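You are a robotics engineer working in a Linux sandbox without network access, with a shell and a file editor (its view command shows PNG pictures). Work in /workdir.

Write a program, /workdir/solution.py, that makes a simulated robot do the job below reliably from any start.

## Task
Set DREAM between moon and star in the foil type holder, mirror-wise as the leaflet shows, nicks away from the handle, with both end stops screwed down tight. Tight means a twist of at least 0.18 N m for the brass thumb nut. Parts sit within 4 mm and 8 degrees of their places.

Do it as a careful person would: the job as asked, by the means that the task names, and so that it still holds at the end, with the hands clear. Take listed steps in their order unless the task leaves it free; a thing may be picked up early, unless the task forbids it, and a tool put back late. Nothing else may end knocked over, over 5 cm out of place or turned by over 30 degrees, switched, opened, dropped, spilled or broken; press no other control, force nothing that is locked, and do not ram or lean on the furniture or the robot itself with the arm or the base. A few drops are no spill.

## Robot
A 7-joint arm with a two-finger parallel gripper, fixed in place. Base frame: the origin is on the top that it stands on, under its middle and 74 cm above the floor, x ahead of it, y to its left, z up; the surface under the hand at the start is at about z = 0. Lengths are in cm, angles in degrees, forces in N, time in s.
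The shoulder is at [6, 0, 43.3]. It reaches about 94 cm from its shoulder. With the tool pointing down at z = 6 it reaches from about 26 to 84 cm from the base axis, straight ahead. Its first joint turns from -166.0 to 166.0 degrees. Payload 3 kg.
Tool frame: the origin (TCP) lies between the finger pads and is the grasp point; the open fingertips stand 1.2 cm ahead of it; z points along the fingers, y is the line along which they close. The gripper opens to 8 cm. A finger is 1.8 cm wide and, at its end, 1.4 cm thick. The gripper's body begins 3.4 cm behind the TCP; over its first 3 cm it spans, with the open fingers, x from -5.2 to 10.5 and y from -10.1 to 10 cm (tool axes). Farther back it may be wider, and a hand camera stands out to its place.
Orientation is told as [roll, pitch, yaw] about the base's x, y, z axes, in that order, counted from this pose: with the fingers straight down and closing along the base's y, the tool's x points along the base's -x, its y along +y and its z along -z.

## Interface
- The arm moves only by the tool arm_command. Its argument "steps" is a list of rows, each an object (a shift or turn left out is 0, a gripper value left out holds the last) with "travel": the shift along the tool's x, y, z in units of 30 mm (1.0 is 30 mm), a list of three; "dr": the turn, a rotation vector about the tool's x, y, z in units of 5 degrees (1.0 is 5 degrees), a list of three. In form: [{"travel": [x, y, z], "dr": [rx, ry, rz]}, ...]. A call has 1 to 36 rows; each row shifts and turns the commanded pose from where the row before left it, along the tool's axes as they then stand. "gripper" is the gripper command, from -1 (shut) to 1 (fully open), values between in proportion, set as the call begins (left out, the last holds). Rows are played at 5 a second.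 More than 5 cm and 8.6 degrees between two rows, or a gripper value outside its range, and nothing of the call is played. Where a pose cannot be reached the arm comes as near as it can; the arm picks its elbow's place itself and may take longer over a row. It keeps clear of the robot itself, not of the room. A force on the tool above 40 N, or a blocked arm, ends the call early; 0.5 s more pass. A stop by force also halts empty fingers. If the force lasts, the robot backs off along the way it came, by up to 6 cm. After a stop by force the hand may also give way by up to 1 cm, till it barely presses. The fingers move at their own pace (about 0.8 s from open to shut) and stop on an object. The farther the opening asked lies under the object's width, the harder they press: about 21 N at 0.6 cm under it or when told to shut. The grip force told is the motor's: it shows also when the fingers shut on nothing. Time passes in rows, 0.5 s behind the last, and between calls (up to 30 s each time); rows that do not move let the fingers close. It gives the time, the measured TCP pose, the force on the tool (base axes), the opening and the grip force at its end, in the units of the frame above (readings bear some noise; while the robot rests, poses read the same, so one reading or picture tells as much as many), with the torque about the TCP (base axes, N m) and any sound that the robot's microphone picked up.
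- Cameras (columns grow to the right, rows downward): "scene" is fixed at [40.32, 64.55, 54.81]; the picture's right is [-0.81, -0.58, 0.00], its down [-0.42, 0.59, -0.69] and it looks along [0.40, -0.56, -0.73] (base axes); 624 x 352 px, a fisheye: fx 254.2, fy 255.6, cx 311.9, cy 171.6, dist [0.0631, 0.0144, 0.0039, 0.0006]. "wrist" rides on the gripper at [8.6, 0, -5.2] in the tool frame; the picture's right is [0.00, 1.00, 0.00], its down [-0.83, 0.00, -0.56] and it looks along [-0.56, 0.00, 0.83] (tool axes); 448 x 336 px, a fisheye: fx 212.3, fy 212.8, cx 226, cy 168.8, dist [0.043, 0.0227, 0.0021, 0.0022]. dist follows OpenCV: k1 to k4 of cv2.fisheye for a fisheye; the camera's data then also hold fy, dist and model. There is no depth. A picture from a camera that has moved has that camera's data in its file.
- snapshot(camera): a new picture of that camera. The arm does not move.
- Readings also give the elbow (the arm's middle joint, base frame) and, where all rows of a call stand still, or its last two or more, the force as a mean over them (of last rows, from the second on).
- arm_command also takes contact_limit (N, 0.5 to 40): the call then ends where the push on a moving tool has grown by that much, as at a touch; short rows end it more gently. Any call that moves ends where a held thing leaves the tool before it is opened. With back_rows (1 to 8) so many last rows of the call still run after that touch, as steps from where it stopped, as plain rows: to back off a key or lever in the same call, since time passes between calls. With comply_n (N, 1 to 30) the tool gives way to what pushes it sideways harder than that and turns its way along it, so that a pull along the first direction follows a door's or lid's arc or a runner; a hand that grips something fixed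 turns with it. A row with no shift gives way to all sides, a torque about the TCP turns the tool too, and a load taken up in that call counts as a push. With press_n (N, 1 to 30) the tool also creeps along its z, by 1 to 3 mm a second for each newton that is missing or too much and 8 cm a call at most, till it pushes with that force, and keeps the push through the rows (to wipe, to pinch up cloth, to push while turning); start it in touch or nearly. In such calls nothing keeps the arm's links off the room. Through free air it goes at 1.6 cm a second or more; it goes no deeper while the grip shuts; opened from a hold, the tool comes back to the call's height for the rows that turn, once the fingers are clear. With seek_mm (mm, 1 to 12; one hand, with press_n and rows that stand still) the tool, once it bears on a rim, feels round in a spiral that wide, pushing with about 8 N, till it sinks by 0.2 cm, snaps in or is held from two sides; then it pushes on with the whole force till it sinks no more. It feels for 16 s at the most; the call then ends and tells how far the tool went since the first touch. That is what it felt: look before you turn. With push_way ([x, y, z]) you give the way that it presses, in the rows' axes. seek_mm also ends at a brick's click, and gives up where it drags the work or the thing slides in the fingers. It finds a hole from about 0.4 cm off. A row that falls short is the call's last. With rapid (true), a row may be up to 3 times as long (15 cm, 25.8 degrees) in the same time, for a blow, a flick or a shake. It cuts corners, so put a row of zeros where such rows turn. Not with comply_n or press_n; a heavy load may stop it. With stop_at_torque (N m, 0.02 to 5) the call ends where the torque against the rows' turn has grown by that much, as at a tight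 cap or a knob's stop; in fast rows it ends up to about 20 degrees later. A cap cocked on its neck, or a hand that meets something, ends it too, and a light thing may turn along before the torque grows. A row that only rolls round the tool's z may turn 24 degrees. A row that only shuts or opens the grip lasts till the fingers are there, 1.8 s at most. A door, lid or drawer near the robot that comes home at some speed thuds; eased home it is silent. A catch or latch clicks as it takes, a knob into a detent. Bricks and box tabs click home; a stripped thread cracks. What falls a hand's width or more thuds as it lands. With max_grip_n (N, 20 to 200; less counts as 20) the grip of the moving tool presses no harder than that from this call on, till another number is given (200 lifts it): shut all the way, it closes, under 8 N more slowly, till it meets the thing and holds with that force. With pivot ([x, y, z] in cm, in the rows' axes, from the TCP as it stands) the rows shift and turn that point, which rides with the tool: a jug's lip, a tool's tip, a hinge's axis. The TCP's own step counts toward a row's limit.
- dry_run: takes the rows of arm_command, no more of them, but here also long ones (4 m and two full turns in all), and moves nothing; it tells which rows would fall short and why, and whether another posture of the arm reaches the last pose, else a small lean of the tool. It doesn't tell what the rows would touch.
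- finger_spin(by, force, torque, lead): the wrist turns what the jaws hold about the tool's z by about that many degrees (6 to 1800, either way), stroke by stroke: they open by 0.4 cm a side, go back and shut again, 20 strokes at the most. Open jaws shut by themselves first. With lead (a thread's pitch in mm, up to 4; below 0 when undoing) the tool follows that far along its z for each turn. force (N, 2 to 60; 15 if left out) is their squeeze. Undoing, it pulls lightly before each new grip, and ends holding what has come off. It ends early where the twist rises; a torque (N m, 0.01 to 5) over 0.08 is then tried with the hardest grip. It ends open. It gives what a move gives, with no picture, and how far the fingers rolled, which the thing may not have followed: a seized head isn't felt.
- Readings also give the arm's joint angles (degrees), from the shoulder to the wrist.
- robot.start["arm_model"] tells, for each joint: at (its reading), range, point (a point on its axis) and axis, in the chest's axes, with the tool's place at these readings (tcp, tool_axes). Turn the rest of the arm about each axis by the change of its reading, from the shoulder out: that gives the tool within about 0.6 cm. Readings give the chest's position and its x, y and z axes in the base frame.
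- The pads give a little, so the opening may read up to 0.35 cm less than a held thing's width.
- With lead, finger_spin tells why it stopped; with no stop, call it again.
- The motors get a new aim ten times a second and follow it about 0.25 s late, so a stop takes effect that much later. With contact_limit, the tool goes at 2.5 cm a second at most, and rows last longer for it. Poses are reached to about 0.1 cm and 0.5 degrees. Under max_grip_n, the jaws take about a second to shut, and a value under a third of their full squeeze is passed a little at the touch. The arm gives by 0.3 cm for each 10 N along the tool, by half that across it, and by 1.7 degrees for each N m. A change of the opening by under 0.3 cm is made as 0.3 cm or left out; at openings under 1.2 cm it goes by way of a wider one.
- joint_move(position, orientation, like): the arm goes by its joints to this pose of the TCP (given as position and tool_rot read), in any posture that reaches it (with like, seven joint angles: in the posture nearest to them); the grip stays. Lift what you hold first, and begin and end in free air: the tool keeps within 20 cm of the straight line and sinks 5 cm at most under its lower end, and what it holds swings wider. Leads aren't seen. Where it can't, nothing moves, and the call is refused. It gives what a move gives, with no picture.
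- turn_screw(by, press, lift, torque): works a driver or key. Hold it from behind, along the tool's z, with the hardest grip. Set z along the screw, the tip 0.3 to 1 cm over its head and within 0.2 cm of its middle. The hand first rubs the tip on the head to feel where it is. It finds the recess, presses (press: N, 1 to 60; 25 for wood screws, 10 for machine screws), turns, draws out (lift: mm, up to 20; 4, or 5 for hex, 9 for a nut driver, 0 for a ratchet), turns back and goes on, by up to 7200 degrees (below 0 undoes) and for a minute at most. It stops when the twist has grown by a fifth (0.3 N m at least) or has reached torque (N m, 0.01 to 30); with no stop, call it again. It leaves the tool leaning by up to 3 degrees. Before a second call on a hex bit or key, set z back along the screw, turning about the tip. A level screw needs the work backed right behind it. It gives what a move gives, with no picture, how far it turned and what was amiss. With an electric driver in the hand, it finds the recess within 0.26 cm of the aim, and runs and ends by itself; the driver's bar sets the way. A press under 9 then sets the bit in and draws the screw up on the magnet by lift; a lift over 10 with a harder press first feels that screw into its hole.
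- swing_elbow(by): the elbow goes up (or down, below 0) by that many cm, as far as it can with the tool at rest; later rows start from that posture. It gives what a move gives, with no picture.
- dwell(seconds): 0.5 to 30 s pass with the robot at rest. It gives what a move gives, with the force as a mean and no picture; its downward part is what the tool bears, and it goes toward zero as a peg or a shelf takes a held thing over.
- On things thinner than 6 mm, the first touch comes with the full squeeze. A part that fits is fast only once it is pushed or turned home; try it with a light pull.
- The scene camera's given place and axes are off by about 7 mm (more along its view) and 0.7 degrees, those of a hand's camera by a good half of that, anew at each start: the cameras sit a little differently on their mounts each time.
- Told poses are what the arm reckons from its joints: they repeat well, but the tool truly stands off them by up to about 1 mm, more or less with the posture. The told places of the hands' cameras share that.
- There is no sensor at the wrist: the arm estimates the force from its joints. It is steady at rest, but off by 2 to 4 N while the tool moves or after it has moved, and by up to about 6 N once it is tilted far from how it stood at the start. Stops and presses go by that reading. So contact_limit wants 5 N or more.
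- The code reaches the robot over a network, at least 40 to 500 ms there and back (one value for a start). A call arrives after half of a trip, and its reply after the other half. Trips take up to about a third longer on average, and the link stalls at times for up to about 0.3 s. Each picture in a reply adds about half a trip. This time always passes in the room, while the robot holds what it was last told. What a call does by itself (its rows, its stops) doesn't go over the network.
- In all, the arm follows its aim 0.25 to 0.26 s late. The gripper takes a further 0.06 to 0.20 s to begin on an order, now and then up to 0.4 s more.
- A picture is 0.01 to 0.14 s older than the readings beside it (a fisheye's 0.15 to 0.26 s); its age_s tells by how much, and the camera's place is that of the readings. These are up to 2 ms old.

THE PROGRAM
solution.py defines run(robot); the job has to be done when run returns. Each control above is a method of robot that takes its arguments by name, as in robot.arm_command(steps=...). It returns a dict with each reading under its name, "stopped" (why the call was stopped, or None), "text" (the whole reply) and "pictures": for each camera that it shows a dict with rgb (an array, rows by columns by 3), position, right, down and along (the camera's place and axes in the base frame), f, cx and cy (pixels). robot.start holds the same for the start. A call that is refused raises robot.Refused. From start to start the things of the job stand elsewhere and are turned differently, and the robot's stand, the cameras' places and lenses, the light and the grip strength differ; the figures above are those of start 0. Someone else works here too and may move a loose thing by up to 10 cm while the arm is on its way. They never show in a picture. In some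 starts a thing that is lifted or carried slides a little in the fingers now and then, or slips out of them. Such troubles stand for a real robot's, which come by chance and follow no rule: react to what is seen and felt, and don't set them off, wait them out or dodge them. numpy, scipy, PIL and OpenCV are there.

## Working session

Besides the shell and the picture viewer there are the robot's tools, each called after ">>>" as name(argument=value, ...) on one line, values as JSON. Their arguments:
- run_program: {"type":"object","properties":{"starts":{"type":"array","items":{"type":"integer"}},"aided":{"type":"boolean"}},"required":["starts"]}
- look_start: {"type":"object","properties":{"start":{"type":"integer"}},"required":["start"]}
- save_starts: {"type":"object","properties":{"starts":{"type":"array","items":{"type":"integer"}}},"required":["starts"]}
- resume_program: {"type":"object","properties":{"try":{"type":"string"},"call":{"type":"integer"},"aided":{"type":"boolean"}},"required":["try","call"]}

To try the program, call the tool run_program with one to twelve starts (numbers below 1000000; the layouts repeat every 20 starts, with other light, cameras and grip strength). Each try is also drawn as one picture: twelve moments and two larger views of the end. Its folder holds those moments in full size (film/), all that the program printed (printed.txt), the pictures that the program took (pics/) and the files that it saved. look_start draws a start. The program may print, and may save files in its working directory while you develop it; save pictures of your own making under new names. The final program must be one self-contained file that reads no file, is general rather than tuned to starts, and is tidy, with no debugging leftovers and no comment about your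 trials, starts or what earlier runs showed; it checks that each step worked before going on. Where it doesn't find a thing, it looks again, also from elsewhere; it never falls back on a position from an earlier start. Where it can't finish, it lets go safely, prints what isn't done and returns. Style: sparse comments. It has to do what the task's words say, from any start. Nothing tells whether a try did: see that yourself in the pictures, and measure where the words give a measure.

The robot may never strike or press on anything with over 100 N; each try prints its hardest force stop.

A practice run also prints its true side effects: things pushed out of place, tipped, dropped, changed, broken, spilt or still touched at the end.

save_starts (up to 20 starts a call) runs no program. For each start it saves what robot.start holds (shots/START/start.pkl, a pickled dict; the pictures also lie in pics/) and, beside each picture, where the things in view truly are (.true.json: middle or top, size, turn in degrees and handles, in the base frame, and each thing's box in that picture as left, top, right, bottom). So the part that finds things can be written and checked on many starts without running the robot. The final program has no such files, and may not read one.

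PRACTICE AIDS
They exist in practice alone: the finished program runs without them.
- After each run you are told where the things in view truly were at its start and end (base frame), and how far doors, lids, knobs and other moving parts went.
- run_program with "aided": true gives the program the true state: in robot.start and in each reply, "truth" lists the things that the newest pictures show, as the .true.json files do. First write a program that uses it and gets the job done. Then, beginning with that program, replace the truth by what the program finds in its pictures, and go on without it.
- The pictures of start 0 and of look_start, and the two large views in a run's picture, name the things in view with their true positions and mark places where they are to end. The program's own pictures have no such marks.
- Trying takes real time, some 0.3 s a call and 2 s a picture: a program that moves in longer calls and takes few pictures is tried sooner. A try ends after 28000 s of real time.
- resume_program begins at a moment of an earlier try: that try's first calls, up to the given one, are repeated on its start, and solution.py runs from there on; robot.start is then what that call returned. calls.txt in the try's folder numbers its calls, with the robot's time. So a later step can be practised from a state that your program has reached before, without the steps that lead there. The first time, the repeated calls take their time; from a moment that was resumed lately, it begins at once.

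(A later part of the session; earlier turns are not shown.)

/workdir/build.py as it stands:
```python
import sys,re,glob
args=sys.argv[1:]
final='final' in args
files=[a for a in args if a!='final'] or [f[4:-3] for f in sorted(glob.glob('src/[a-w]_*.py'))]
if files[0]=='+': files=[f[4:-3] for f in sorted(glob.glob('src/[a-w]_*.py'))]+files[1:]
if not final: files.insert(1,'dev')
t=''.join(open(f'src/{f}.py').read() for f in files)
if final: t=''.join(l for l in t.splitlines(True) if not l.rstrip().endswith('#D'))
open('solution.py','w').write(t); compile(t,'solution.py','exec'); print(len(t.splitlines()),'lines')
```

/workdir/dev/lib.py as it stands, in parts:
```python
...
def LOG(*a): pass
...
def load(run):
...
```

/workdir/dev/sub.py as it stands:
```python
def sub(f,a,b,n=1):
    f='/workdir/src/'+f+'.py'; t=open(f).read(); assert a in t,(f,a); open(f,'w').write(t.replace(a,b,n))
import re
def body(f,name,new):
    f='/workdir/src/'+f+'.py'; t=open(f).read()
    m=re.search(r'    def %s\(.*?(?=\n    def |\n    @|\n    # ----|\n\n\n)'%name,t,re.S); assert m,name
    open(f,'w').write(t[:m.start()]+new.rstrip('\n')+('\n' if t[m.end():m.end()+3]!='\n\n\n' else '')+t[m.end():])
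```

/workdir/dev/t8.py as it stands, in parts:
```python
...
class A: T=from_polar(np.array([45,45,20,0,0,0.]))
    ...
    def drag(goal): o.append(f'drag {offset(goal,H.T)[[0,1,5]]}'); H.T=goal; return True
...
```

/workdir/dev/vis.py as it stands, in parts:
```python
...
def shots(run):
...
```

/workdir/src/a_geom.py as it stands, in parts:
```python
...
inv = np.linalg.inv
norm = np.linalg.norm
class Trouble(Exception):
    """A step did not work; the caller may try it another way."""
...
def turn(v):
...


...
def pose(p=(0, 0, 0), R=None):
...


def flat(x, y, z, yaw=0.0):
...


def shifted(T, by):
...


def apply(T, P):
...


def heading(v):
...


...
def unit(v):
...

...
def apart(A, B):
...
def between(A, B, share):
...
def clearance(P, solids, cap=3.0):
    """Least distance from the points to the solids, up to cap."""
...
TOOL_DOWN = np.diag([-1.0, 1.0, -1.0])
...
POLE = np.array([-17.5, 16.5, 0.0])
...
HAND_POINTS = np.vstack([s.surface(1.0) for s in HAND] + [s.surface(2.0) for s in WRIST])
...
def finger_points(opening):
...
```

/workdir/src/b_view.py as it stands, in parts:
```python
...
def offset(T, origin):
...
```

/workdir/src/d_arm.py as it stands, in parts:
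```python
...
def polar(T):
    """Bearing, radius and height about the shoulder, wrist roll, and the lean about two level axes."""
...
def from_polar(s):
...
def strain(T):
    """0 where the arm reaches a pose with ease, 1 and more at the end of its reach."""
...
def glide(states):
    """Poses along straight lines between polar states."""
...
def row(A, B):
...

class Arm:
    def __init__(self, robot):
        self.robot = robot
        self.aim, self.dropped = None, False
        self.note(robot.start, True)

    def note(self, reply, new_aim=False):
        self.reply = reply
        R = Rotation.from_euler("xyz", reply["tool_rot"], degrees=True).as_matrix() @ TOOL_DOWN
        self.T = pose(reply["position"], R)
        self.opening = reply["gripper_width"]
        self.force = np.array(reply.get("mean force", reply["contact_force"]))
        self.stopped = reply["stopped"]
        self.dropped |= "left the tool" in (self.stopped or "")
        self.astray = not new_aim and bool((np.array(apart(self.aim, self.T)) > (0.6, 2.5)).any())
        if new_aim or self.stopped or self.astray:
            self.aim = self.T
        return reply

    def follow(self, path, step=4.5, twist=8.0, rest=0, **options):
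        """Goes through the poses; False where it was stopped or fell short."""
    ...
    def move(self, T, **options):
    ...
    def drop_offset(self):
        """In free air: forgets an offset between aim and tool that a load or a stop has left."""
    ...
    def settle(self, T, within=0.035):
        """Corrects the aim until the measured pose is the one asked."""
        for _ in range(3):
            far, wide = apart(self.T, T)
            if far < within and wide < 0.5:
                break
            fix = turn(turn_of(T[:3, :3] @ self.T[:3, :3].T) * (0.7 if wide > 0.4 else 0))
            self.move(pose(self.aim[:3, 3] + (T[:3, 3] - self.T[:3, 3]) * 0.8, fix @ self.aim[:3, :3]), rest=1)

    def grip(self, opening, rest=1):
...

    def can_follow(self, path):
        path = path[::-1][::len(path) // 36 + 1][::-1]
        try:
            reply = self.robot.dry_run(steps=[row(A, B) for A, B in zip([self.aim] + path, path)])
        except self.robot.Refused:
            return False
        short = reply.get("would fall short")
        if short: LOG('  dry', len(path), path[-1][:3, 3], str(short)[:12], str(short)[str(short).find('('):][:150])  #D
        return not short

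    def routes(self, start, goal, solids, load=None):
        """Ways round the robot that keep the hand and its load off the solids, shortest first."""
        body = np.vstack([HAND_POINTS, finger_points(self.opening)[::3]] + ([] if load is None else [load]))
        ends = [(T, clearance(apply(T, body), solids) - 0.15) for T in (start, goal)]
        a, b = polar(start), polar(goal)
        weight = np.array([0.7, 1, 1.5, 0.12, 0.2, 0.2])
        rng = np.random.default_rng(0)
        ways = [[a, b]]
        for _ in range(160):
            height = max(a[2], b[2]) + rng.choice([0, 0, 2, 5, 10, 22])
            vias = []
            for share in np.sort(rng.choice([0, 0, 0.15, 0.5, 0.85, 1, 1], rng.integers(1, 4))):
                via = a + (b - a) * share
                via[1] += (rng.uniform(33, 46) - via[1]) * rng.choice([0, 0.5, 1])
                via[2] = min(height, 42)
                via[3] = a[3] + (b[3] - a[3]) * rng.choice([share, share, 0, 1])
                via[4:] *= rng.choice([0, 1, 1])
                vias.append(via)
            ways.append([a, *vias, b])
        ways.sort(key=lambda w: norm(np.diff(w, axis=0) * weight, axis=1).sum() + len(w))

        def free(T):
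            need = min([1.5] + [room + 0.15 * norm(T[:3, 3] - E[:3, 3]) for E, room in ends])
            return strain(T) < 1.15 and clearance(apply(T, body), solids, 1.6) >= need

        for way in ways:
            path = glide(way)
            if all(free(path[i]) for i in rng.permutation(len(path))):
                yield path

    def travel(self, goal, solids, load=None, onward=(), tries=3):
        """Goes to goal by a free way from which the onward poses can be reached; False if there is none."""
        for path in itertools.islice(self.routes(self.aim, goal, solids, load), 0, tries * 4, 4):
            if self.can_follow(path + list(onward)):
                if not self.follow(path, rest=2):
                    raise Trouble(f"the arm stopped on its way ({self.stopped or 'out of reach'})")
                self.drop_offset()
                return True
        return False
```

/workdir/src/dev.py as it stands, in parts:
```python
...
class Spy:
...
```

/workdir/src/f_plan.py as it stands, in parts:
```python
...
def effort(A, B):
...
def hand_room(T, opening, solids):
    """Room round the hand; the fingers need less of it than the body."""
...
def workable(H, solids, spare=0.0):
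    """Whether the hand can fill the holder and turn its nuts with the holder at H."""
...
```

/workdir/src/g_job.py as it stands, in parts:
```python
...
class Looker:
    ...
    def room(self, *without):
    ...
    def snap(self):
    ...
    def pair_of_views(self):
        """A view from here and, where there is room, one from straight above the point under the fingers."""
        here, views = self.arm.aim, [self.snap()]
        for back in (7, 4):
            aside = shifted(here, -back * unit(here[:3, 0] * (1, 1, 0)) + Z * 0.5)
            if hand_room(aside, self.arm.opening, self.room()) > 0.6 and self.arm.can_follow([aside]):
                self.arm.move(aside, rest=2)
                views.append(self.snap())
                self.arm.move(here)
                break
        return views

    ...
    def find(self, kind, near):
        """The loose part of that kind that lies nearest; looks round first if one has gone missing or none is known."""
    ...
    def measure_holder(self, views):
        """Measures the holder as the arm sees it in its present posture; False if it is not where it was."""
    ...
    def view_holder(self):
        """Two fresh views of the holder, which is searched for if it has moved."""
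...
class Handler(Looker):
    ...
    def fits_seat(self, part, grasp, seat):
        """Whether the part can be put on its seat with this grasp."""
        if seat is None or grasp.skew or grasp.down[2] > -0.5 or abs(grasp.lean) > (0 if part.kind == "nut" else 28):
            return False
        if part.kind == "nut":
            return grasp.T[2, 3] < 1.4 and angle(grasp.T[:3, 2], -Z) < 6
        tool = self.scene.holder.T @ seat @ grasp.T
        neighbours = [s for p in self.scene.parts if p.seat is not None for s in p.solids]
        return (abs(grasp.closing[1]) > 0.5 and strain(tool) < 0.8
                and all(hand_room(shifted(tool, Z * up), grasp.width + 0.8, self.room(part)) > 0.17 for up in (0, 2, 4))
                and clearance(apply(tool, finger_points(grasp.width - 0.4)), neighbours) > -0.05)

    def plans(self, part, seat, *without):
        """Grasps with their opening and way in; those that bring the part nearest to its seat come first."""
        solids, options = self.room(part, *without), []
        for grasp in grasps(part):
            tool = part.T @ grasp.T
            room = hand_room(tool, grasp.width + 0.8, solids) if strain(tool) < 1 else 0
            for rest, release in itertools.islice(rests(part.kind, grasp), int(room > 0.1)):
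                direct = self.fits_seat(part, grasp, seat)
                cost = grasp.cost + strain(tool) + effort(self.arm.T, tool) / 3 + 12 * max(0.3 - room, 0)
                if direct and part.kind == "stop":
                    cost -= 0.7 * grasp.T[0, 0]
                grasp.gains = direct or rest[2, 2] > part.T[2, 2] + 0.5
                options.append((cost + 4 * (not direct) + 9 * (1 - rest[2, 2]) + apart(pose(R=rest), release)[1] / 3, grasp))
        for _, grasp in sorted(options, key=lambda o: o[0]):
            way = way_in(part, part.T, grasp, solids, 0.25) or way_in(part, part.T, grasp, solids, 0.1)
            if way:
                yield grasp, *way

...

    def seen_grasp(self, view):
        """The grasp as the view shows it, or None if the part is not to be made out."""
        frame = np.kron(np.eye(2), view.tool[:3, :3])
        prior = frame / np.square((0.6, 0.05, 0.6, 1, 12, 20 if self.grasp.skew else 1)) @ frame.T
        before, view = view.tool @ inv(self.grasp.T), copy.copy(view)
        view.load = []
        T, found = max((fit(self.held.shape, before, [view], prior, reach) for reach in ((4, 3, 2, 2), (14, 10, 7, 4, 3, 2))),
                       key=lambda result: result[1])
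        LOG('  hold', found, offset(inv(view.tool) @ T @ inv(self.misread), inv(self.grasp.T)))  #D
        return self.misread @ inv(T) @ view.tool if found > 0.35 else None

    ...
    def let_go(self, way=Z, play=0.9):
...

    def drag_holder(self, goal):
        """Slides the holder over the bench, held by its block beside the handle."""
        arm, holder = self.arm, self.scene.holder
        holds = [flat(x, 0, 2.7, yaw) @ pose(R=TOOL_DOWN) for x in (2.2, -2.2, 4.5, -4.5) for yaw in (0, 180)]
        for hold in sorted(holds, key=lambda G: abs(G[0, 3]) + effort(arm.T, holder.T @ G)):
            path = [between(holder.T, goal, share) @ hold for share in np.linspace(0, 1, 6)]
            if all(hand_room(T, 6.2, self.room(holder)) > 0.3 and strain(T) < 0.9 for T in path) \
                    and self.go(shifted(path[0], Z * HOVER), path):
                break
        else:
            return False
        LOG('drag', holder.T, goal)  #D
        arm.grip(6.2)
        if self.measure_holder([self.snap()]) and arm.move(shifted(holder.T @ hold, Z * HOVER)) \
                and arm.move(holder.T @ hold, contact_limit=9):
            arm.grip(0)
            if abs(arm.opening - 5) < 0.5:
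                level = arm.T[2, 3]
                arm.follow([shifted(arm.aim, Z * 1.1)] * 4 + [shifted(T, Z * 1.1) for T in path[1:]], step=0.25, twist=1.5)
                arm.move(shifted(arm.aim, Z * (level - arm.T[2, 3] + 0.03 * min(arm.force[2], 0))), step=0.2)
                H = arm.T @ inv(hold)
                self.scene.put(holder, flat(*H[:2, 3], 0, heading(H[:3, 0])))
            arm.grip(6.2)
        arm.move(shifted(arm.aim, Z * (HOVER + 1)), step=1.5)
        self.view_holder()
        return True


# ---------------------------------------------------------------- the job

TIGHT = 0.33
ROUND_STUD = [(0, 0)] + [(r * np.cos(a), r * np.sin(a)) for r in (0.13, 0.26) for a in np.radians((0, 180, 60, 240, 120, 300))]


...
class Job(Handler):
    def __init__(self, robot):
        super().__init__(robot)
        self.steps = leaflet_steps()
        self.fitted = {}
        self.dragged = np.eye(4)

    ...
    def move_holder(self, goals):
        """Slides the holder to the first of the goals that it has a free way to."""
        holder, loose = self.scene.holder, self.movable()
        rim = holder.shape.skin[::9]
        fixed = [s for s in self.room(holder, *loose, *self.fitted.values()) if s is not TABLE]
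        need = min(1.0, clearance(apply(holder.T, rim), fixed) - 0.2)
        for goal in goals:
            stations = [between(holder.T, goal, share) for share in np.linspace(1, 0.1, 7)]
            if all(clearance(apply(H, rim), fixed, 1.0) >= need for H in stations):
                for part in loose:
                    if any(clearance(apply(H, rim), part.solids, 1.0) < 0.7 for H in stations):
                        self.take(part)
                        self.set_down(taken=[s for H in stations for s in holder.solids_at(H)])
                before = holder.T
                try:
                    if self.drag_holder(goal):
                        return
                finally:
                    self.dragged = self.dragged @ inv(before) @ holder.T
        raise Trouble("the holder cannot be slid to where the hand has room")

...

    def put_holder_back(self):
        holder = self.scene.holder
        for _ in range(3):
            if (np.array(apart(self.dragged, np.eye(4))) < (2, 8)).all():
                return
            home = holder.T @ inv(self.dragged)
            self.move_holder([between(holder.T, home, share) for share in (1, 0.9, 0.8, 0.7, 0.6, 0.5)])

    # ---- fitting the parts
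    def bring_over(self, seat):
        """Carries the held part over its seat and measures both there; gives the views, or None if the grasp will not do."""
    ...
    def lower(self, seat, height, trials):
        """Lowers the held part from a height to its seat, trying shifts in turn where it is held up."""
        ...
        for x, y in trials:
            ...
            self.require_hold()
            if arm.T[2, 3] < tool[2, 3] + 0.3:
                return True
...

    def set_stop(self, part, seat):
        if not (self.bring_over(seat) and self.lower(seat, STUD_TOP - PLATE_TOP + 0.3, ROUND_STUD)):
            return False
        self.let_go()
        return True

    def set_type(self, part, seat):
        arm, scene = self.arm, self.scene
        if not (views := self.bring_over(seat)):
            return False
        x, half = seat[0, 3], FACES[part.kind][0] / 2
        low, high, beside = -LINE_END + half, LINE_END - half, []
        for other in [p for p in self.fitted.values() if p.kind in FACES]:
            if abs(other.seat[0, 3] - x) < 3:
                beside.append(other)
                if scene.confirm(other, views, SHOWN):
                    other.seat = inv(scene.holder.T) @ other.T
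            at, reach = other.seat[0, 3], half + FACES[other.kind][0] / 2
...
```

>>> resume_program(try="015_start104", call=54, aided=true)

```text
start 104: the program ran to its end; ended at 93 s after 14 calls; force stops 1, the hardest at 41 N; side effects: type holder is still touched; picture: runs/016_start104/film.png
truly, at the start (base frame, cm): foil type holder middle [18.0, 30.0, 1.7], turned 0.0 degrees; star ornament middle [38.2, 19.6, 1.2], turned 178.0 degrees; brass letter a middle [43.7, 27.5, 2.4], turned 115.0 degrees; brass letter e middle [-7.8, 33.0, 2.4], turned 59.0 degrees; brass letter d middle [54.4, 34.1, 2.4], turned -105.0 degrees; black end stop middle [44.2, 40.0, 2.5], turned 0.0 degrees; brass thumb nut middle [45.2, 47.3, 1.0], turned 9.0 degrees; brass letter p middle [49.0, 25.5, 2.4], turned -3.0 degrees; brass letter l middle [45.5, 32.2, 2.4], turned -177.0 degrees; second type board middle [49.0, 33.0, 0.6], turned 0.0 degrees
truly, at the end (base frame, cm): foil type holder middle [17.8, 38.7, 1.6], turned 3.0 degrees; star ornament middle [38.2, 19.6, 1.2], turned 178.0 degrees; brass letter a middle [43.7, 27.5, 2.4], turned 115.0 degrees; brass letter e middle [-7.8, 33.0, 2.4], turned 59.0 degrees; brass letter d middle [54.4, 34.1, 2.4], turned -105.0 degrees; black end stop middle [44.2, 40.0, 2.5], turned 0.0 degrees; brass thumb nut middle [45.2, 47.3, 1.0], turned 9.0 degrees; brass letter l middle [45.5, 32.2, 2.4], turned -177.0 degrees; foil type leaflet middle [13.8, 58.9, 13.3], turned 2.0 degrees; second type board middle [49.0, 33.0, 0.6], turned 0.0 degrees; brass letter p middle [49.0, 25.5, 2.4], turned -3.0 degrees; first type board middle [-12.4, 31.5, 0.6], turned 5.0 degrees
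[20.27 26.17  3.28] [-0.4, -0.3, -0.1] [-0.6, -0.2, -20.0] [-0.2, 0.02, 0.03] [([18.0, 30.1, 2.1], 2, [-0.1, 4.3])] None
[20.3  27.66  3.92] [-0.5, -0.1, 0.3] [-0.8, -3.4, -17.9] [-0.05, 0.0, 0.28] [([18.0, 31.5, 2.4], 3, [-0.2, 5.0])] None
[20.28 29.14  3.97] [-0.4, -0.1, 0.2] [0.1, -1.4, -19.8] [-0.24, -0.06, 0.33] [([18.0, 33.0, 2.0], 2, [-0.2, 4.2])] None
[20.36 30.38  4.24] [-0.5, -0.2, 0.2] [-0.7, -8.4, -9.4] [-0.12, -0.1, 0.26] [([18.0, 34.2, 1.6], 3, [-0.4, 3.6])] None
[20.4  31.81  4.4 ] [-0.6, -0.2, 0.2] [-1.0, -13.1, 1.1] [-0.27, -0.01, 0.48] [([18.0, 35.6, 1.6], 3, [-0.4, 3.6])] None
[20.43 33.17  4.46] [-0.6, -0.3, 0.0] [-0.4, -21.9, 11.0] [-0.11, 0.06, 0.22] [([18.0, 37.4, 1.6], 2, [-0.4, 3.6])] None
[20.55 33.16  4.26] [-0.3, -0.1, 0.5] [1.3, -2.3, -7.2] [-0.19, -0.01, 0.53] [([17.8, 38.7, 1.6], 2, [-0.4, 3.6])] stopped in row 1: the force on the tool passed its limit at 41 N (the readings are from after the stop); the commanded pose is now the measured one
```

```bash
cd /workdir && cat > src/x_drag.py <<'E'
def run(robot):
    robot = Spy(robot)
    arm = Arm(robot)
    def H():
        t = [t for t in robot.snapshot(camera='wrist')['truth'] if 'holder' in t['name']][0]
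        return flat(*t['centre'][:2], t['centre'][2]-1.7, t['yaw']) @ flat(0, -3.88, 0, 0), t.get('tilt')
    def rd(tag):
        r = arm.reply; h, tilt = H()
        print(tag, np.round(arm.T[:3,3],1), r['tool_rot'][2], r['contact_force'], r['torque'][2], 'H', np.round(h[:3,3],1), round(heading(h[:3,0])), tilt, (r['stopped'] or '')[50:70])
    print(arm.reply['grip_force'])
    for tag, x, z, moves in (('low', 2.6, 1.4, [(0,4,0),(0,4,0),(3,0,0),(0,0,-10)]), ('block', 2.2, 2.4, [(0,0,10),(-3,0,0),(0,-4,0),(0,-4,0),(0,4,0)])):
        arm.grip(7.6); arm.move(shifted(arm.aim, Z*(6-arm.T[2,3])), rest=2); arm.drop_offset()
        T = H()[0] @ flat(x, 0, z, 0) @ pose(R=TOOL_DOWN)
        arm.follow([shifted(T, Z*3), T], contact_limit=9); arm.grip(0)
        for dx, dy, a in moves:
            T = shifted(T, (dx, dy, 0)) @ flat(0,0,0,-a)
            arm.move(T, step=.25, twist=1); rd(tag)
    arm.grip(8)
E
python3 build.py a_geom d_arm x_drag
```

```text
377 lines
```

>>> resume_program(try="015_start104", call=54, aided=true)

```text
start 104: the program ran to its end; ended at 128 s after 29 calls; force stops 1, the hardest at 40 N; side effects: none; picture: runs/017_start104/film.png
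truly, at the start (base frame, cm): foil type holder middle [18.0, 30.0, 1.7], turned 0.0 degrees; star ornament middle [38.2, 19.6, 1.2], turned 178.0 degrees; brass letter a middle [43.7, 27.5, 2.4], turned 115.0 degrees; brass letter e middle [-7.8, 33.0, 2.4], turned 59.0 degrees; brass letter d middle [54.4, 34.1, 2.4], turned -105.0 degrees; black end stop middle [44.2, 40.0, 2.5], turned 0.0 degrees; brass thumb nut middle [45.2, 47.3, 1.0], turned 9.0 degrees; brass letter p middle [49.0, 25.5, 2.4], turned -3.0 degrees; brass letter l middle [45.5, 32.2, 2.4], turned -177.0 degrees; second type board middle [49.0, 33.0, 0.6], turned 0.0 degrees
truly, at the end (base frame, cm): foil type holder middle [16.5, 33.3, 1.7], turned 8.0 degrees; star ornament middle [38.2, 19.6, 1.2], turned 178.0 degrees; brass letter a middle [43.7, 27.5, 2.4], turned 115.0 degrees; brass letter e middle [-7.8, 33.0, 2.4], turned 59.0 degrees; brass letter d middle [54.4, 34.1, 2.4], turned -105.0 degrees; black end stop middle [44.2, 40.0, 2.5], turned 0.0 degrees; brass thumb nut middle [45.2, 47.3, 1.0], turned 9.0 degrees; brass letter l middle [45.5, 32.2, 2.4], turned -177.0 degrees; foil type leaflet middle [13.8, 58.9, 13.3], turned 2.0 degrees; second type board middle [49.0, 33.0, 0.6], turned 0.0 degrees; brass letter p middle [49.0, 25.5, 2.4], turned -3.0 degrees; first type board middle [-12.4, 31.5, 0.6], turned 5.0 degrees
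23.8
low [20.6 29.6  1.2] 0.6 [-1.6, -13.6, -0.3] 0.41 H [18.  29.6  0. ] 1 0 
low [20.6 33.6  1.2] 0.5 [-0.4, -15.2, -0.1] 0.53 H [17.8 33.6  0. ] 2 0 
low [20.8 34.   1.3] 0.9 [-0.2, 1.6, -0.4] 0.25 H [18.  33.9  0. ] 2 0  limit at 40 N (the 
low [23.1 34.2  1.2] -8.5 [-15.2, -4.1, -0.1] 0.58 H [19.9 34.3  0. ] -3 0 
block [22.2 34.2  2.3] 5.1 [0.4, 1.3, 0.1] -0.89 H [19.9 34.3  0. ] -2 0 
block [19.5 34.1  2.3] 5.9 [11.7, 0.3, -0.9] -0.32 H [17.4 34.1  0. ] 2 0 
block [19.  30.5  2.2] 6.4 [-2.7, 11.6, -0.6] -0.29 H [17.  30.3  0. ] 5 0 
block [19.  26.5  2.2] 6.6 [-1.2, 8.8, -0.4] -0.27 H [17.2 26.3  0. ] 7 0 
block [19.1 29.7  2.2] 7.4 [-0.3, -14.1, 0.0] 0.32 H [17.  29.5  0. ] 8 0
```

```bash
cd /workdir
python3 - <<'E'
import pickle,numpy as np
for r in ('107','104'):
    f=open(f'/workdir/runs/015_start{r}/shots.pkl','rb'); last=None; n=0
    while True:
        try: s=pickle.load(f)
        except EOFError: break
        q=np.array(s['joint angles'])
        if (last is None or np.abs(q-last)[[2,4]].max()>22) and s['call']<760:
            print(r,s['call'],np.round(s['position']).astype(int),np.round(s['tool_rot']).astype(int),np.round(q).astype(int)); last=q; n+=1
            if n>17: break
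E
sed -n '/^SHOULDER/,$p' src/a_geom.py
```

```text
107 5 [40  0 38] [0 0 0] [ 15 -35 -15 159 -10  55   8]
107 14 [ 6 34 38] [ 0  0 90] [ 72 -36  18 159  12  56 -10]
107 17 [-7 32 38] [  0   0 137] [129 -36 -18 159 -12  56 -15]
107 23 [20 53 35] [ 0 18 75] [109  19 -37 108  11  76  -8]
107 32 [61  8 35] [ 0 18  8] [ 62  29 -61 107  23  79 -17]
107 35 [76 21  7] [  0  50 120] [ 56  79 -44  74  -9  44 -72]
107 41 [73 38  7] [   0   18 -160] [  24   65    6   77  -21   22 -155]
107 44 [23 29  9] [ 0 50 60] [ 74  38 -13 128   9  66  -7]
107 47 [ 6 32  9] [ 0  0 20] [ 84  26  13 162  36 -10  40]
107 57 [67 42  7] [ 0  0 39] [39 65 -7 70  9 45 -9]
107 68 [57 47 18] [  0  50 140] [ 65  52 -16  87 -46  57 -55]
107 74 [42 34  8] [  0 -15 160] [  11   40   27  128  -11   24 -116]
107 81 [74 40  7] [  0 -10  38] [30 72  0 59  2 39 -9]
107 95 [62 32 21] [  0  18 120] [ 29  35   5 104 -29  47 -66]
107 144 [34 26  6] [0 0 0] [ 45  32   2 152  17  -4  30]
107 308 [ 1 45  7] [ 0  0 89] [ 92  34   2 140  -9   5  13]
107 319 [30 26  7] [  0   0 157] [ 41  30  -5 151 -58  -3 -63]
107 332 [30 26  4] [   0    0 -138] [  42   38   -8  142  -84   -5 -102]
104 5 [40  0 38] [0 0 0] [  3 -34  -3 159  -2  55   2]
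104 14 [ 6 34 38] [ 0  0 90] [ 62 -38  28 159  20  58 -16]
104 17 [-7 31 38] [  0   0 137] [130 -36 -18 159 -12  56 -15]
104 23 [20 53 35] [ 0 18 75] [110  19 -38 108  11  76  -8]
104 32 [61  8 35] [ 0 18  8] [ 62  29 -61 106  23  79 -17]
104 35 [56 23  9] [  0  50 -20] [ 41  64 -34  83  53  96   8]
104 41 [-2 38  9] [ 0 50 40] [ 99  37 -10 128  48  64   9]
104 51 [20 26  7] [0 0 0] [ 93  31 -13 151 104   7 -22]
104 62 [20 34 13] [ 0 18  0] [ 95  19 -26 149  55  31  18]
104 69 [42 40  7] [   0    0 -180] [  64   41  -12  123   27   18 -152]
104 87 [26 23  6] [ 0 -1 80] [ 20  41  37 155  67 -25 -97]
104 99 [27 30  6] [ 0  0 80] [ 65  32   2 148  65  -1 -79]
104 103 [26 23  1] [ 0  0 80] [ 26  49  29 153  52 -28 -83]
104 107 [27 35  6] [   0    0 -180] [  63   33    0  148   21   -1 -138]
104 127 [-18  36   7] [  0   0 -39] [  98   35   16  140  -56   11 -155]
104 139 [ 9 35  6] [0 0 0] [ 90  33   9 149  71  -5  26]
104 173 [-11  39   8] [ 0  0 42] [114  31   0 146   1   4  71]
104 184 [ 5 35  7] [   0    0 -159] [ 73  30   4 149 -78   2 -47]
SHOULDER = np.array([6.0, 0.0, 43.3])
POLE = np.array([-17.5, 16.5, 0.0])
POLE_BEARING = heading(POLE - SHOULDER)
STAND = [box((-20.2, 14.4), (-22, 22), (6.2, 10)), box((-14, 10), (-16, 16), (0, 6.2)),
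         drum(*POLE[:2], 3.0, (10, 120)), drum(*POLE[:2], 4.7, (10, 11.2)), drum(4, 0, 11, (10, 50))]
TABLE = box((-200, 200), (-200, 200), (-5, 0))
MOUNT = pose((8.6, 0, -5.2), turn(Y * -34.25) @ turn(Z * 90))
HAND = [box((-2.1, 2.1), (-10.1, 10.1), (-10.5, -3.4)), box((-5.3, -3), (-1.6, 1.6), (-8, -3.9)),
        Solid(MOUNT @ pose((0, 0, -1.2)), (1.25, 1.25, 1.25)), box((2, 8), (-0.6, 0.6), (-9.5, -6.5))]
WRIST = [drum(0, 0, 4.8, (-29, -10)), box((-3, 3), (-9, 0), (-13.5, -10))]
HAND_POINTS = np.vstack([s.surface(1.0) for s in HAND] + [s.surface(2.0) for s in WRIST])


def fingers(opening):
    parts = [((-0.9, 0.9), (0, 1.4), (-0.95, 1.2)), ((-1, 1), (0.8, 2.1), (-1.6, -0.6)),
             ((-1.1, 1.1), (1.1, 2.65), (-3.4, -1.4))]
    return [box(xs, side * (opening / 2 + np.array(ys)), zs) for side in (-1, 1) for xs, ys, zs in parts]


FINGER_POINTS = np.vstack([s.surface(0.45) for s in fingers(0)[3:]])


def finger_points(opening):
    P = FINGER_POINTS + Y * opening / 2
    return np.vstack([P, P * (1, -1, 1)])
```

```bash
cd /workdir && W=110 dev/lg 015_start104 140 166 | grep "hold \|BLOCK"; echo; W=175 dev/lg 015_start104 559 568 "dry\|  id"; echo;  W=150 dev/lg 015_start103 271 282 "dry\|  id" | tail -9
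```

```text
143|25   hold 0.78 [-0.01,0.01,-0.03,0.0,0.46,0.0]
148|25 BLOCKED 0 0 [-0.0,0.02,1.38,0.13,-0.15,-0.12]
150|25   hold 0.77 [0.03,0.03,-0.0,0.06,0.31,-0.23]
155|25 BLOCKED 0.13 0.00 [0.06,0.04,2.38,0.13,0.15,-0.12]
157|25   hold 0.81 [0.01,0.02,-0.07,0.03,1.6,-0.09]

560|52   mv 4 [-7.72,33.13,8.15] [0.31,0.12,-0.02] [0.1, 0.0, 57.9] F [0.54,1.57,-0.29] w 3.40
560|52 take E <[-7.72,33.13,2.2] yaw 58.4> close [0.0,1.0,0.0] lean 0 [0.0,0.0,1.45] 3.90
561|52   mv 1 [-7.41,33.25,8.13] [0.0,0.0,0.0] [0.1, 0.0, 57.9] F [0.51,1.6,-0.29] w 3.90 {'gripper': -0.025000000000000022}
564|52   mv 4 [-3.69,39.18,8.63] [0.01,0.0,0.03] [0.1, 0.0, 57.9] F [-0.92,1.47,-0.85] w 3.90
566|52   mv 2 [-7.41,33.25,8.13] [0.88,1.38,0.15] [0.1, 0.0, 57.9] F [-0.2,1.7,0.1] w 3.90 stopped in row 2: the arm was blocked (arm near the robot's body); the ASTRAY
566|52   confirm E 2.29 [-0.03,0.04,-0.09,-0.0,-0.01,0.4]
567|52   mv 2 [-7.75,33.18,3.56] [0.42,0.5,3.52] [0.1, 0.0, 58.4] F [0.6,0.9,-0.2] w 3.90 {'contact_limit': 9} ASTRAY {'out of reach, approached as far as the arm can': "row 1
568|52   mv 1 [-7.75,33.18,8.06] [0.43,0.51,-0.98] [0.1, 0.0, 58.4] F [0.7,0.9,-0.2] w 3.90 ASTRAY {'out of reach, approached as far as the arm can': "row 1 (row 1: the arm wo
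568|52 TROUBLE the E could not be reached

273|38   mv 1 [-12.19,48.08,6.35] [-0.02,-0.05,-0.05] [0.2, -0.1, -138.0] F [0.3,4.02,-0.2] w 3.98 {'gripper': -0.010000000000353615}
276|38   mv 4 [-17.39,43.4,6.85] [-0.02,-0.03,-0.02] [0.2, -0.1, -138.0] F [-0.73,0.96,-3.23] w 3.98
278|38   mv 2 [-12.19,48.08,6.35] [-0.01,-0.03,-0.05] [0.2, -0.2, -138.0] F [0.8,2.1,-1.8] w 3.98
278|38   confirm nut 1.73 [-0.12,-0.09,-0.06,0.0,-0.0,-2.53]
279|38   mv 2 [-12.31,48.0,1.79] [-0.05,-0.05,-0.02] [0.1, -0.1, -138.0] F [0.3,2.3,-2.4] w 3.98 {'contact_limit': 9}
280|38   mv 2 [-12.31,48.0,1.79] [-0.05,-0.06,-0.03] [0.1, -0.1, -138.0] F [0.33,2.3,-2.36] w 0.00 {'gripper': -1.0}
281|38   mv 1 [-12.31,48.0,1.79] [-0.05,-0.06,-0.03] [0.1, -0.1, -138.0] F [0.34,2.3,-2.34] w 4.00 {'gripper': -0.010000000000353615}
282|38   mv 1 [-12.31,48.0,6.29] [-0.02,-0.11,-0.04] [0.1, 0.0, -137.9] F [-0.2,0.8,-1.6] w 4.00
282|38 TROUBLE the nut is not between the fingers
```

```bash
cd /workdir && grep -A3 "^def offset\|^def clearance\|^def apart" src/a_geom.py | grep -v '^--\|^$'; cd dev && python3 - <<'E'
from sub import *
sub('d_arm','class Arm:\n','''def aloft(T):
    state = polar(T)
    return from_polar(np.r_[state[0], np.clip(state[1], 41, 47), 25, state[3], state[4:] / 2])


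class Joints:
    def __init__(self, start):
        model = start["arm_model"]
        chest = pose(start["chest position"], np.transpose(start["chest axes"]))
        self.at, (self.low, self.high) = np.array(model["at"]), np.transpose(model["range"])
        self.points, self.axes = apply(chest, model["point"]), unit(model["axis"] @ chest[:3, :3].T)
        self.tool = chest @ pose(model["tcp"], np.transpose(model["tool_axes"]))

    def chain(self, angles):
        """The tool's pose, and a point and the direction of each joint's axis."""
        T, points, axes = np.eye(4), [], []
        for point, axis, change in zip(self.points, self.axes, angles - self.at):
            points.append(apply(T, point))
            axes.append(T[:3, :3] @ axis)
            T = T @ pose(point, turn(axis * change)) @ pose(-point)
        return T @ self.tool, np.array(points), np.array(axes)

    def solve(self, goal, angles):
        for _ in range(40):
            T, points, axes = self.chain(angles)
            error = offset(goal, T)
            if norm(error) < 0.05:
                break
            J = np.c_[np.radians(np.cross(axes, T[:3, 3] - points)), axes]
            step = J @ np.linalg.solve(J.T @ J + 1e-3 * np.eye(6), error)
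            angles = np.clip(angles + step / max(1, np.abs(step).max() / 25), self.low + 2, self.high - 2)
        return angles

    def best_posture(self, goal):
        """The joint angles for a pose that keep best clear of the joints' ends and of the pole."""
        def cost(angles):
            T, points, axes = self.chain(angles)
            forearm = np.linspace(points[3], points[5], 5)
            pole = norm((np.vstack([forearm, forearm + 8 * axes[5]]) - POLE)[:, :2], axis=1).min()
            ends = np.maximum(25 - np.minimum(angles - self.low, self.high - angles), 0)
            return 20 * norm(offset(goal, T)) + norm(ends) / 3 + max(16 - pole, 0) + abs(angles[2]) / 30 + abs(angles[4]) / 60

        bearing, roll = polar(goal)[[0, 3]]
        seeds = [(bearing - lag, 35, lag, 130, twist, 20, roll - twist) for lag in (-40, -20, 0, 20, 40) for twist in (-70, 0, 70)]
        return min((self.solve(goal, np.clip(seed, self.low, self.high)) for seed in seeds), key=cost)


class Arm:
''')
sub('d_arm','''        self.robot = robot
        self.aim, self.dropped = None, False
''','''        self.robot, self.joints = robot, Joints(robot.start)
        self.aim, self.dropped, self.cramped = None, False, False
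''')
sub('d_arm','''        self.astray = not new_aim''','''        self.cramped |= "robot's body" in (self.stopped or "") or "another posture" in reply["text"]
        self.astray = not new_aim''')
body('d_arm','can_follow','''    def hindrance(self, path):
        """Why the arm could not go through the poses; empty if it can."""
        path = path[::-1][::len(path) // 36 + 1][::-1]
        try:
            reply = self.robot.dry_run(steps=[row(A, B) for A, B in zip([self.aim] + path, path)])
        except self.robot.Refused:
            return "refused"
        short = str(reply.get("would fall short") or "")
        if short: LOG('  dry', len(path), path[-1][:3, 3], short[:12], short[short.find('('):][:150])  #D
        return short

    def body(self, load):
        return np.vstack([HAND_POINTS, finger_points(self.opening)[::3]] + ([] if load is None else [load]))
''')
sub('d_arm','''        body = np.vstack([HAND_POINTS, finger_points(self.opening)[::3]] + ([] if load is None else [load]))
''','''        body = self.body(load)
''')
t=open('/workdir/src/d_arm.py').read()
t=t[:t.index('    def travel(')]+'''    def go_by_rows(self, goal, solids, load, onward=()):
        reasons = ""
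        for path in itertools.islice(self.routes(self.aim, goal, solids, load), 0, 12, 4):
            if not (reason := self.hindrance(path + list(onward))):
                if not self.follow(path, rest=2):
                    raise Trouble(f"the arm stopped on its way ({self.stopped or 'out of reach'})")
                self.drop_offset()
                return True
            reasons += reason
        self.cramped = "at its end" in reasons or "another posture" in reasons
        return False

    def unwind(self, goal, last, solids, load):
        """Goes up, and there by the joints into the posture that suits the goal and the last pose after it."""
        angles, above = self.joints.best_posture(last), aloft(goal)
        if apart(self.joints.chain(angles)[0], last)[0] > 0.2:
            return False
        for T in [goal] + glide([polar(goal), polar(above)]):
            angles = self.joints.solve(T, angles)
        if self.T[2, 3] < 20 and not self.go_by_rows(aloft(self.T), solids, load):
            self.go_by_rows(shifted(self.T, Z * 8), solids, load)
        sweep = [self.joints.chain(a)[0] for a in np.linspace(self.reply["joint angles"], angles, 30)]
        LOG('POSTURE', np.array(self.reply['joint angles']).round(), angles.round(), min(clearance(apply(T, self.body(load)), solids, 5) for T in sweep))  #D
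        if min(clearance(apply(T, self.body(load)), solids, 5) for T in sweep) < 3:
            return False
        turns = Rotation.from_matrix(above[:3, :3] @ TOOL_DOWN).as_euler("xyz", degrees=True)
        try:
            self.note(self.robot.joint_move(position=above[:3, 3].tolist(), orientation=turns.tolist(), like=angles.tolist()), True)
        except self.robot.Refused as e:  #D
            LOG('  refused', e); return False  #D
        except self.robot.Refused:
            return False
        LOG('  now', np.array(self.reply['joint angles']).round(), offset(self.T, above), self.stopped)  #D
        return True

    def travel(self, goal, solids, load=None, onward=()):
        """Goes to goal by a free way from which the onward poses can be reached; False if there is none."""
        arrived = not self.cramped and self.go_by_rows(goal, solids, load, onward)
        if not arrived and self.cramped:
            self.unwind(goal, [goal, *onward][-1], solids, load)
            arrived = self.go_by_rows(goal, solids, load, onward)
            self.cramped = False
        return arrived


'''
open('/workdir/src/d_arm.py','w').write(t)
sub('g_job','and self.arm.can_follow([aside])','and not self.arm.hindrance([aside, here])')
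sub('g_job','clearance(apply(tool, finger_points(grasp.width - 0.4)), neighbours) > -0.05','clearance(apply(tool, finger_points(grasp.width - 1.2)), neighbours) > -0.3')
sub('g_job','''                options.append((cost + 4 * (not direct) + 9 * (1 - rest[2, 2]) + apart(pose(R=rest), release)[1] / 3, grasp))''',
'''                cost += apart(pose(R=rest), release)[1] / 4 + 4 * (not direct) + 20 * (1 - rest[2, 2])
                options.append((cost, grasp))''')
body('g_job','drag_holder','''    def drag_holder(self, goal):
        """Slides the holder over the bench in short hops, held by its block with part of its weight taken."""
        arm, holder = self.arm, self.scene.holder
        solids = self.room(holder, *self.seated())
        holds = [flat(x, 0, 2.5, yaw) @ pose(R=TOOL_DOWN) for x in (2, -2, 4.5, -4.5) for yaw in (0, 180)]
        for hold in sorted(holds, key=lambda G: abs(G[0, 3]) + effort(arm.T, holder.T @ G) - apart(holder.T @ G, goal @ G)[0]):
            path = [between(holder.T, goal, share) @ hold for share in np.linspace(0, 1, 6)]
            if all(hand_room(T, 6.2, solids) > 0.3 and strain(T) < 0.9 for T in path) and self.go(shifted(path[0], Z * HOVER), path):
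                break
        else:
            return False
        LOG('drag', holder.T, goal)  #D
        arm.grip(6.2)
        if self.measure_holder([self.snap()]) and arm.move(shifted(holder.T @ hold, Z * HOVER)) \\
                and arm.move(holder.T @ hold, contact_limit=9):
            arm.grip(0)
            hops = int(max(np.divide(apart(holder.T, goal), (6.5, 25)))) + 1 if abs(arm.opening - 5) < 0.5 else 0
            for share in np.linspace(0, 1, hops + 1)[1:]:
                T = between(holder.T, goal, share) @ hold
                if not arm.follow([shifted(arm.aim, Z * 0.45)] * 2 + [shifted(T, Z * 0.45)] * 2 + [T], step=0.25, twist=1):
                    break
            H = arm.T @ inv(hold)
            arm.grip(6.4)
            guesses = [flat(*H[:2, 3], 0, heading(H[:3, 0]) + lag) for lag in range(-16, 17, 4)]
            self.scene.put(holder, guesses[4])
            arm.move(shifted(arm.aim, Z * (HOVER + 1)), step=1.5, rest=2)
            view = self.snap()
            self.scene.put(holder, max((fit(holder.shape, T, [view], reach=(10, 7, 4, 2)) for T in guesses), key=lambda r: r[1])[0])
        else:
            arm.move(shifted(arm.aim, Z * (HOVER + 1)), step=1.5)
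        self.view_holder()
        return True
''')
sub('g_job','''    def seen_grasp(self''','''    def seated(self):
        return [p for p in self.scene.parts if p.seat is not None]

    def seen_grasp(self''')
sub('g_job','[s for p in self.scene.parts if p.seat is not None for s in p.solids]','[s for p in self.seated() for s in p.solids]')
sub('g_job','*loose, *self.fitted.values())','*loose, *self.seated())')
sub('g_job','''                before = holder.T
                try:
                    if self.drag_holder(goal):
                        return
                finally:
                    self.dragged = self.dragged @ inv(before) @ holder.T
''','''                if self.home is None:
                    self.home = holder.T
                if self.drag_holder(goal):
                    return
''')
sub('g_job','self.dragged = np.eye(4)','self.home = None')
sub('g_job','''        for _ in range(3):
            if workable(holder.T''','''        for _ in range(5):
            if workable(holder.T''')
body('g_job','put_holder_back','''    def put_holder_back(self):
        holder, middle = self.scene.holder, pose(Y * 3.9)
        for _ in range(5):
            if self.home is None or (np.array(apart(holder.T @ middle, self.home @ middle)) < (3.5, 15)).all():
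                return
            self.move_holder([between(holder.T, self.home, share) for share in (1, 0.9, 0.8, 0.7, 0.6, 0.5)])
        raise Trouble("the holder does not slide back")
''')
sub('g_job','for r in (0.13, 0.26) for a in np.radians((0, 180, 60, 240, 120, 300))','for r in (0.12, 0.22) for a in np.radians((0, 180, 60, 240, 120, 300))')
body('g_job','set_stop','''    def set_stop(self, part, seat):
        """Threads the stop on its stud, then draws it outward so that it passes the end of the block."""
        arm = self.arm
        if not (self.bring_over(seat) and self.lower(shifted(seat, Z * (FLOOR - PLATE_TOP + 0.15)), 0.95, ROUND_STUD)):
            return False
        down, outward = shifted(arm.aim, Z * (PLATE_TOP - FLOOR - 0.15)), (self.scene.holder.T @ seat)[:3, 0]
        down[2, 3] = (self.scene.holder.T @ seat @ self.grasp.T)[2, 3] + 0.05
        for draw in (0.08, 0.17, 0, 0.26):
            arm.move(shifted(down, outward * draw + Z * 1.6))
            arm.move(shifted(down, outward * draw), step=0.25, contact_limit=12)
            if arm.T[2, 3] < down[2, 3] + 0.4:
                self.let_go()
                return True
            LOG('BLOCKED', draw, 0, offset(arm.T, down))  #D
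        arm.move(shifted(down, Z * HOVER), step=1)
        return False
''')
sub('g_job','if arm.T[2, 3] < tool[2, 3] + 0.3:','if arm.T[2, 3] < tool[2, 3] + 0.2 + height / 12:')
E
cd .. && python3 build.py && cat > dev/t12.py <<'E'
import lib,time,glob
from lib import *
s=pickle.load(open(sorted(glob.glob('/workdir/shots/*/start.pkl'))[0],'rb'))
J=Joints(s)
f=open('/workdir/runs/015_start104/shots.pkl','rb'); e=[]
for i in range(40):
    d=pickle.load(f); T=pose(d['position'],Rotation.from_euler('xyz',d['tool_rot'],degrees=True).as_matrix()@TOOL_DOWN)
    e.append(apart(J.chain(np.array(d['joint angles']))[0],T))
print(np.max(e,0))
for st in ((112,36,3,54,0,0),(125,40,3,-100,0,0),(15,38,2,-150,30,0),(15,38,2,60,0,-30),(15,38,2,60,0,30),(-195,45,3,-45,0,0),(20,78,2,0,0,-20)):
    t=time.time(); T=from_polar(np.array(st,float)); q=J.best_posture(T); print(st,q.round(),np.round(apart(J.chain(q)[0],T),2),'%.2f'%strain(T),'%.1fs'%(time.time()-t))
E
cd dev && python3 t12.py
```

```text
def apart(A, B):
    return norm(A[:3, 3] - B[:3, 3]), norm(turn_of(A[:3, :3].T @ B[:3, :3]))
def clearance(P, solids, cap=3.0):
    """Least distance from the points to the solids, up to cap."""
    low, high = P.min(0), P.max(0)
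    for s in solids:
2054 lines
[0.12 0.16]
(112, 36, 3, 54, 0, 0) [116.  41.   9. 140.  85.  -6. -20.] [0.02 0.02] 0.00 0.0s
(125, 40, 3, -100, 0, 0) [ 98.  42.  14. 137. -79.   9. -38.] [0. 0.] 0.00 0.0s
(15, 38, 2, -150, 30, 0) [ -39.   52.   34.  144.    5.    4. -182.] [0. 0.] 0.00 0.0s
(15, 38, 2, 60, 0, -30) [ 71.  53. -36. 142. 162.  35. -65.] [0.08 0.93] 2.42 0.1s
(15, 38, 2, 60, 0, 30) [ 15.  42.  -0. 130.  -0.  38.  60.] [0. 0.] 0.00 0.0s
(-195, 45, 3, -45, 0, 0) [-153.   49.  -29.  130.   78.   22. -100.] [0. 0.] 0.00 0.1s
(20, 78, 2, 0, 0, -20) [20. 74.  0. 68. -0. 18.  0.] [0.02 0.  ] 0.27 0.0s
```

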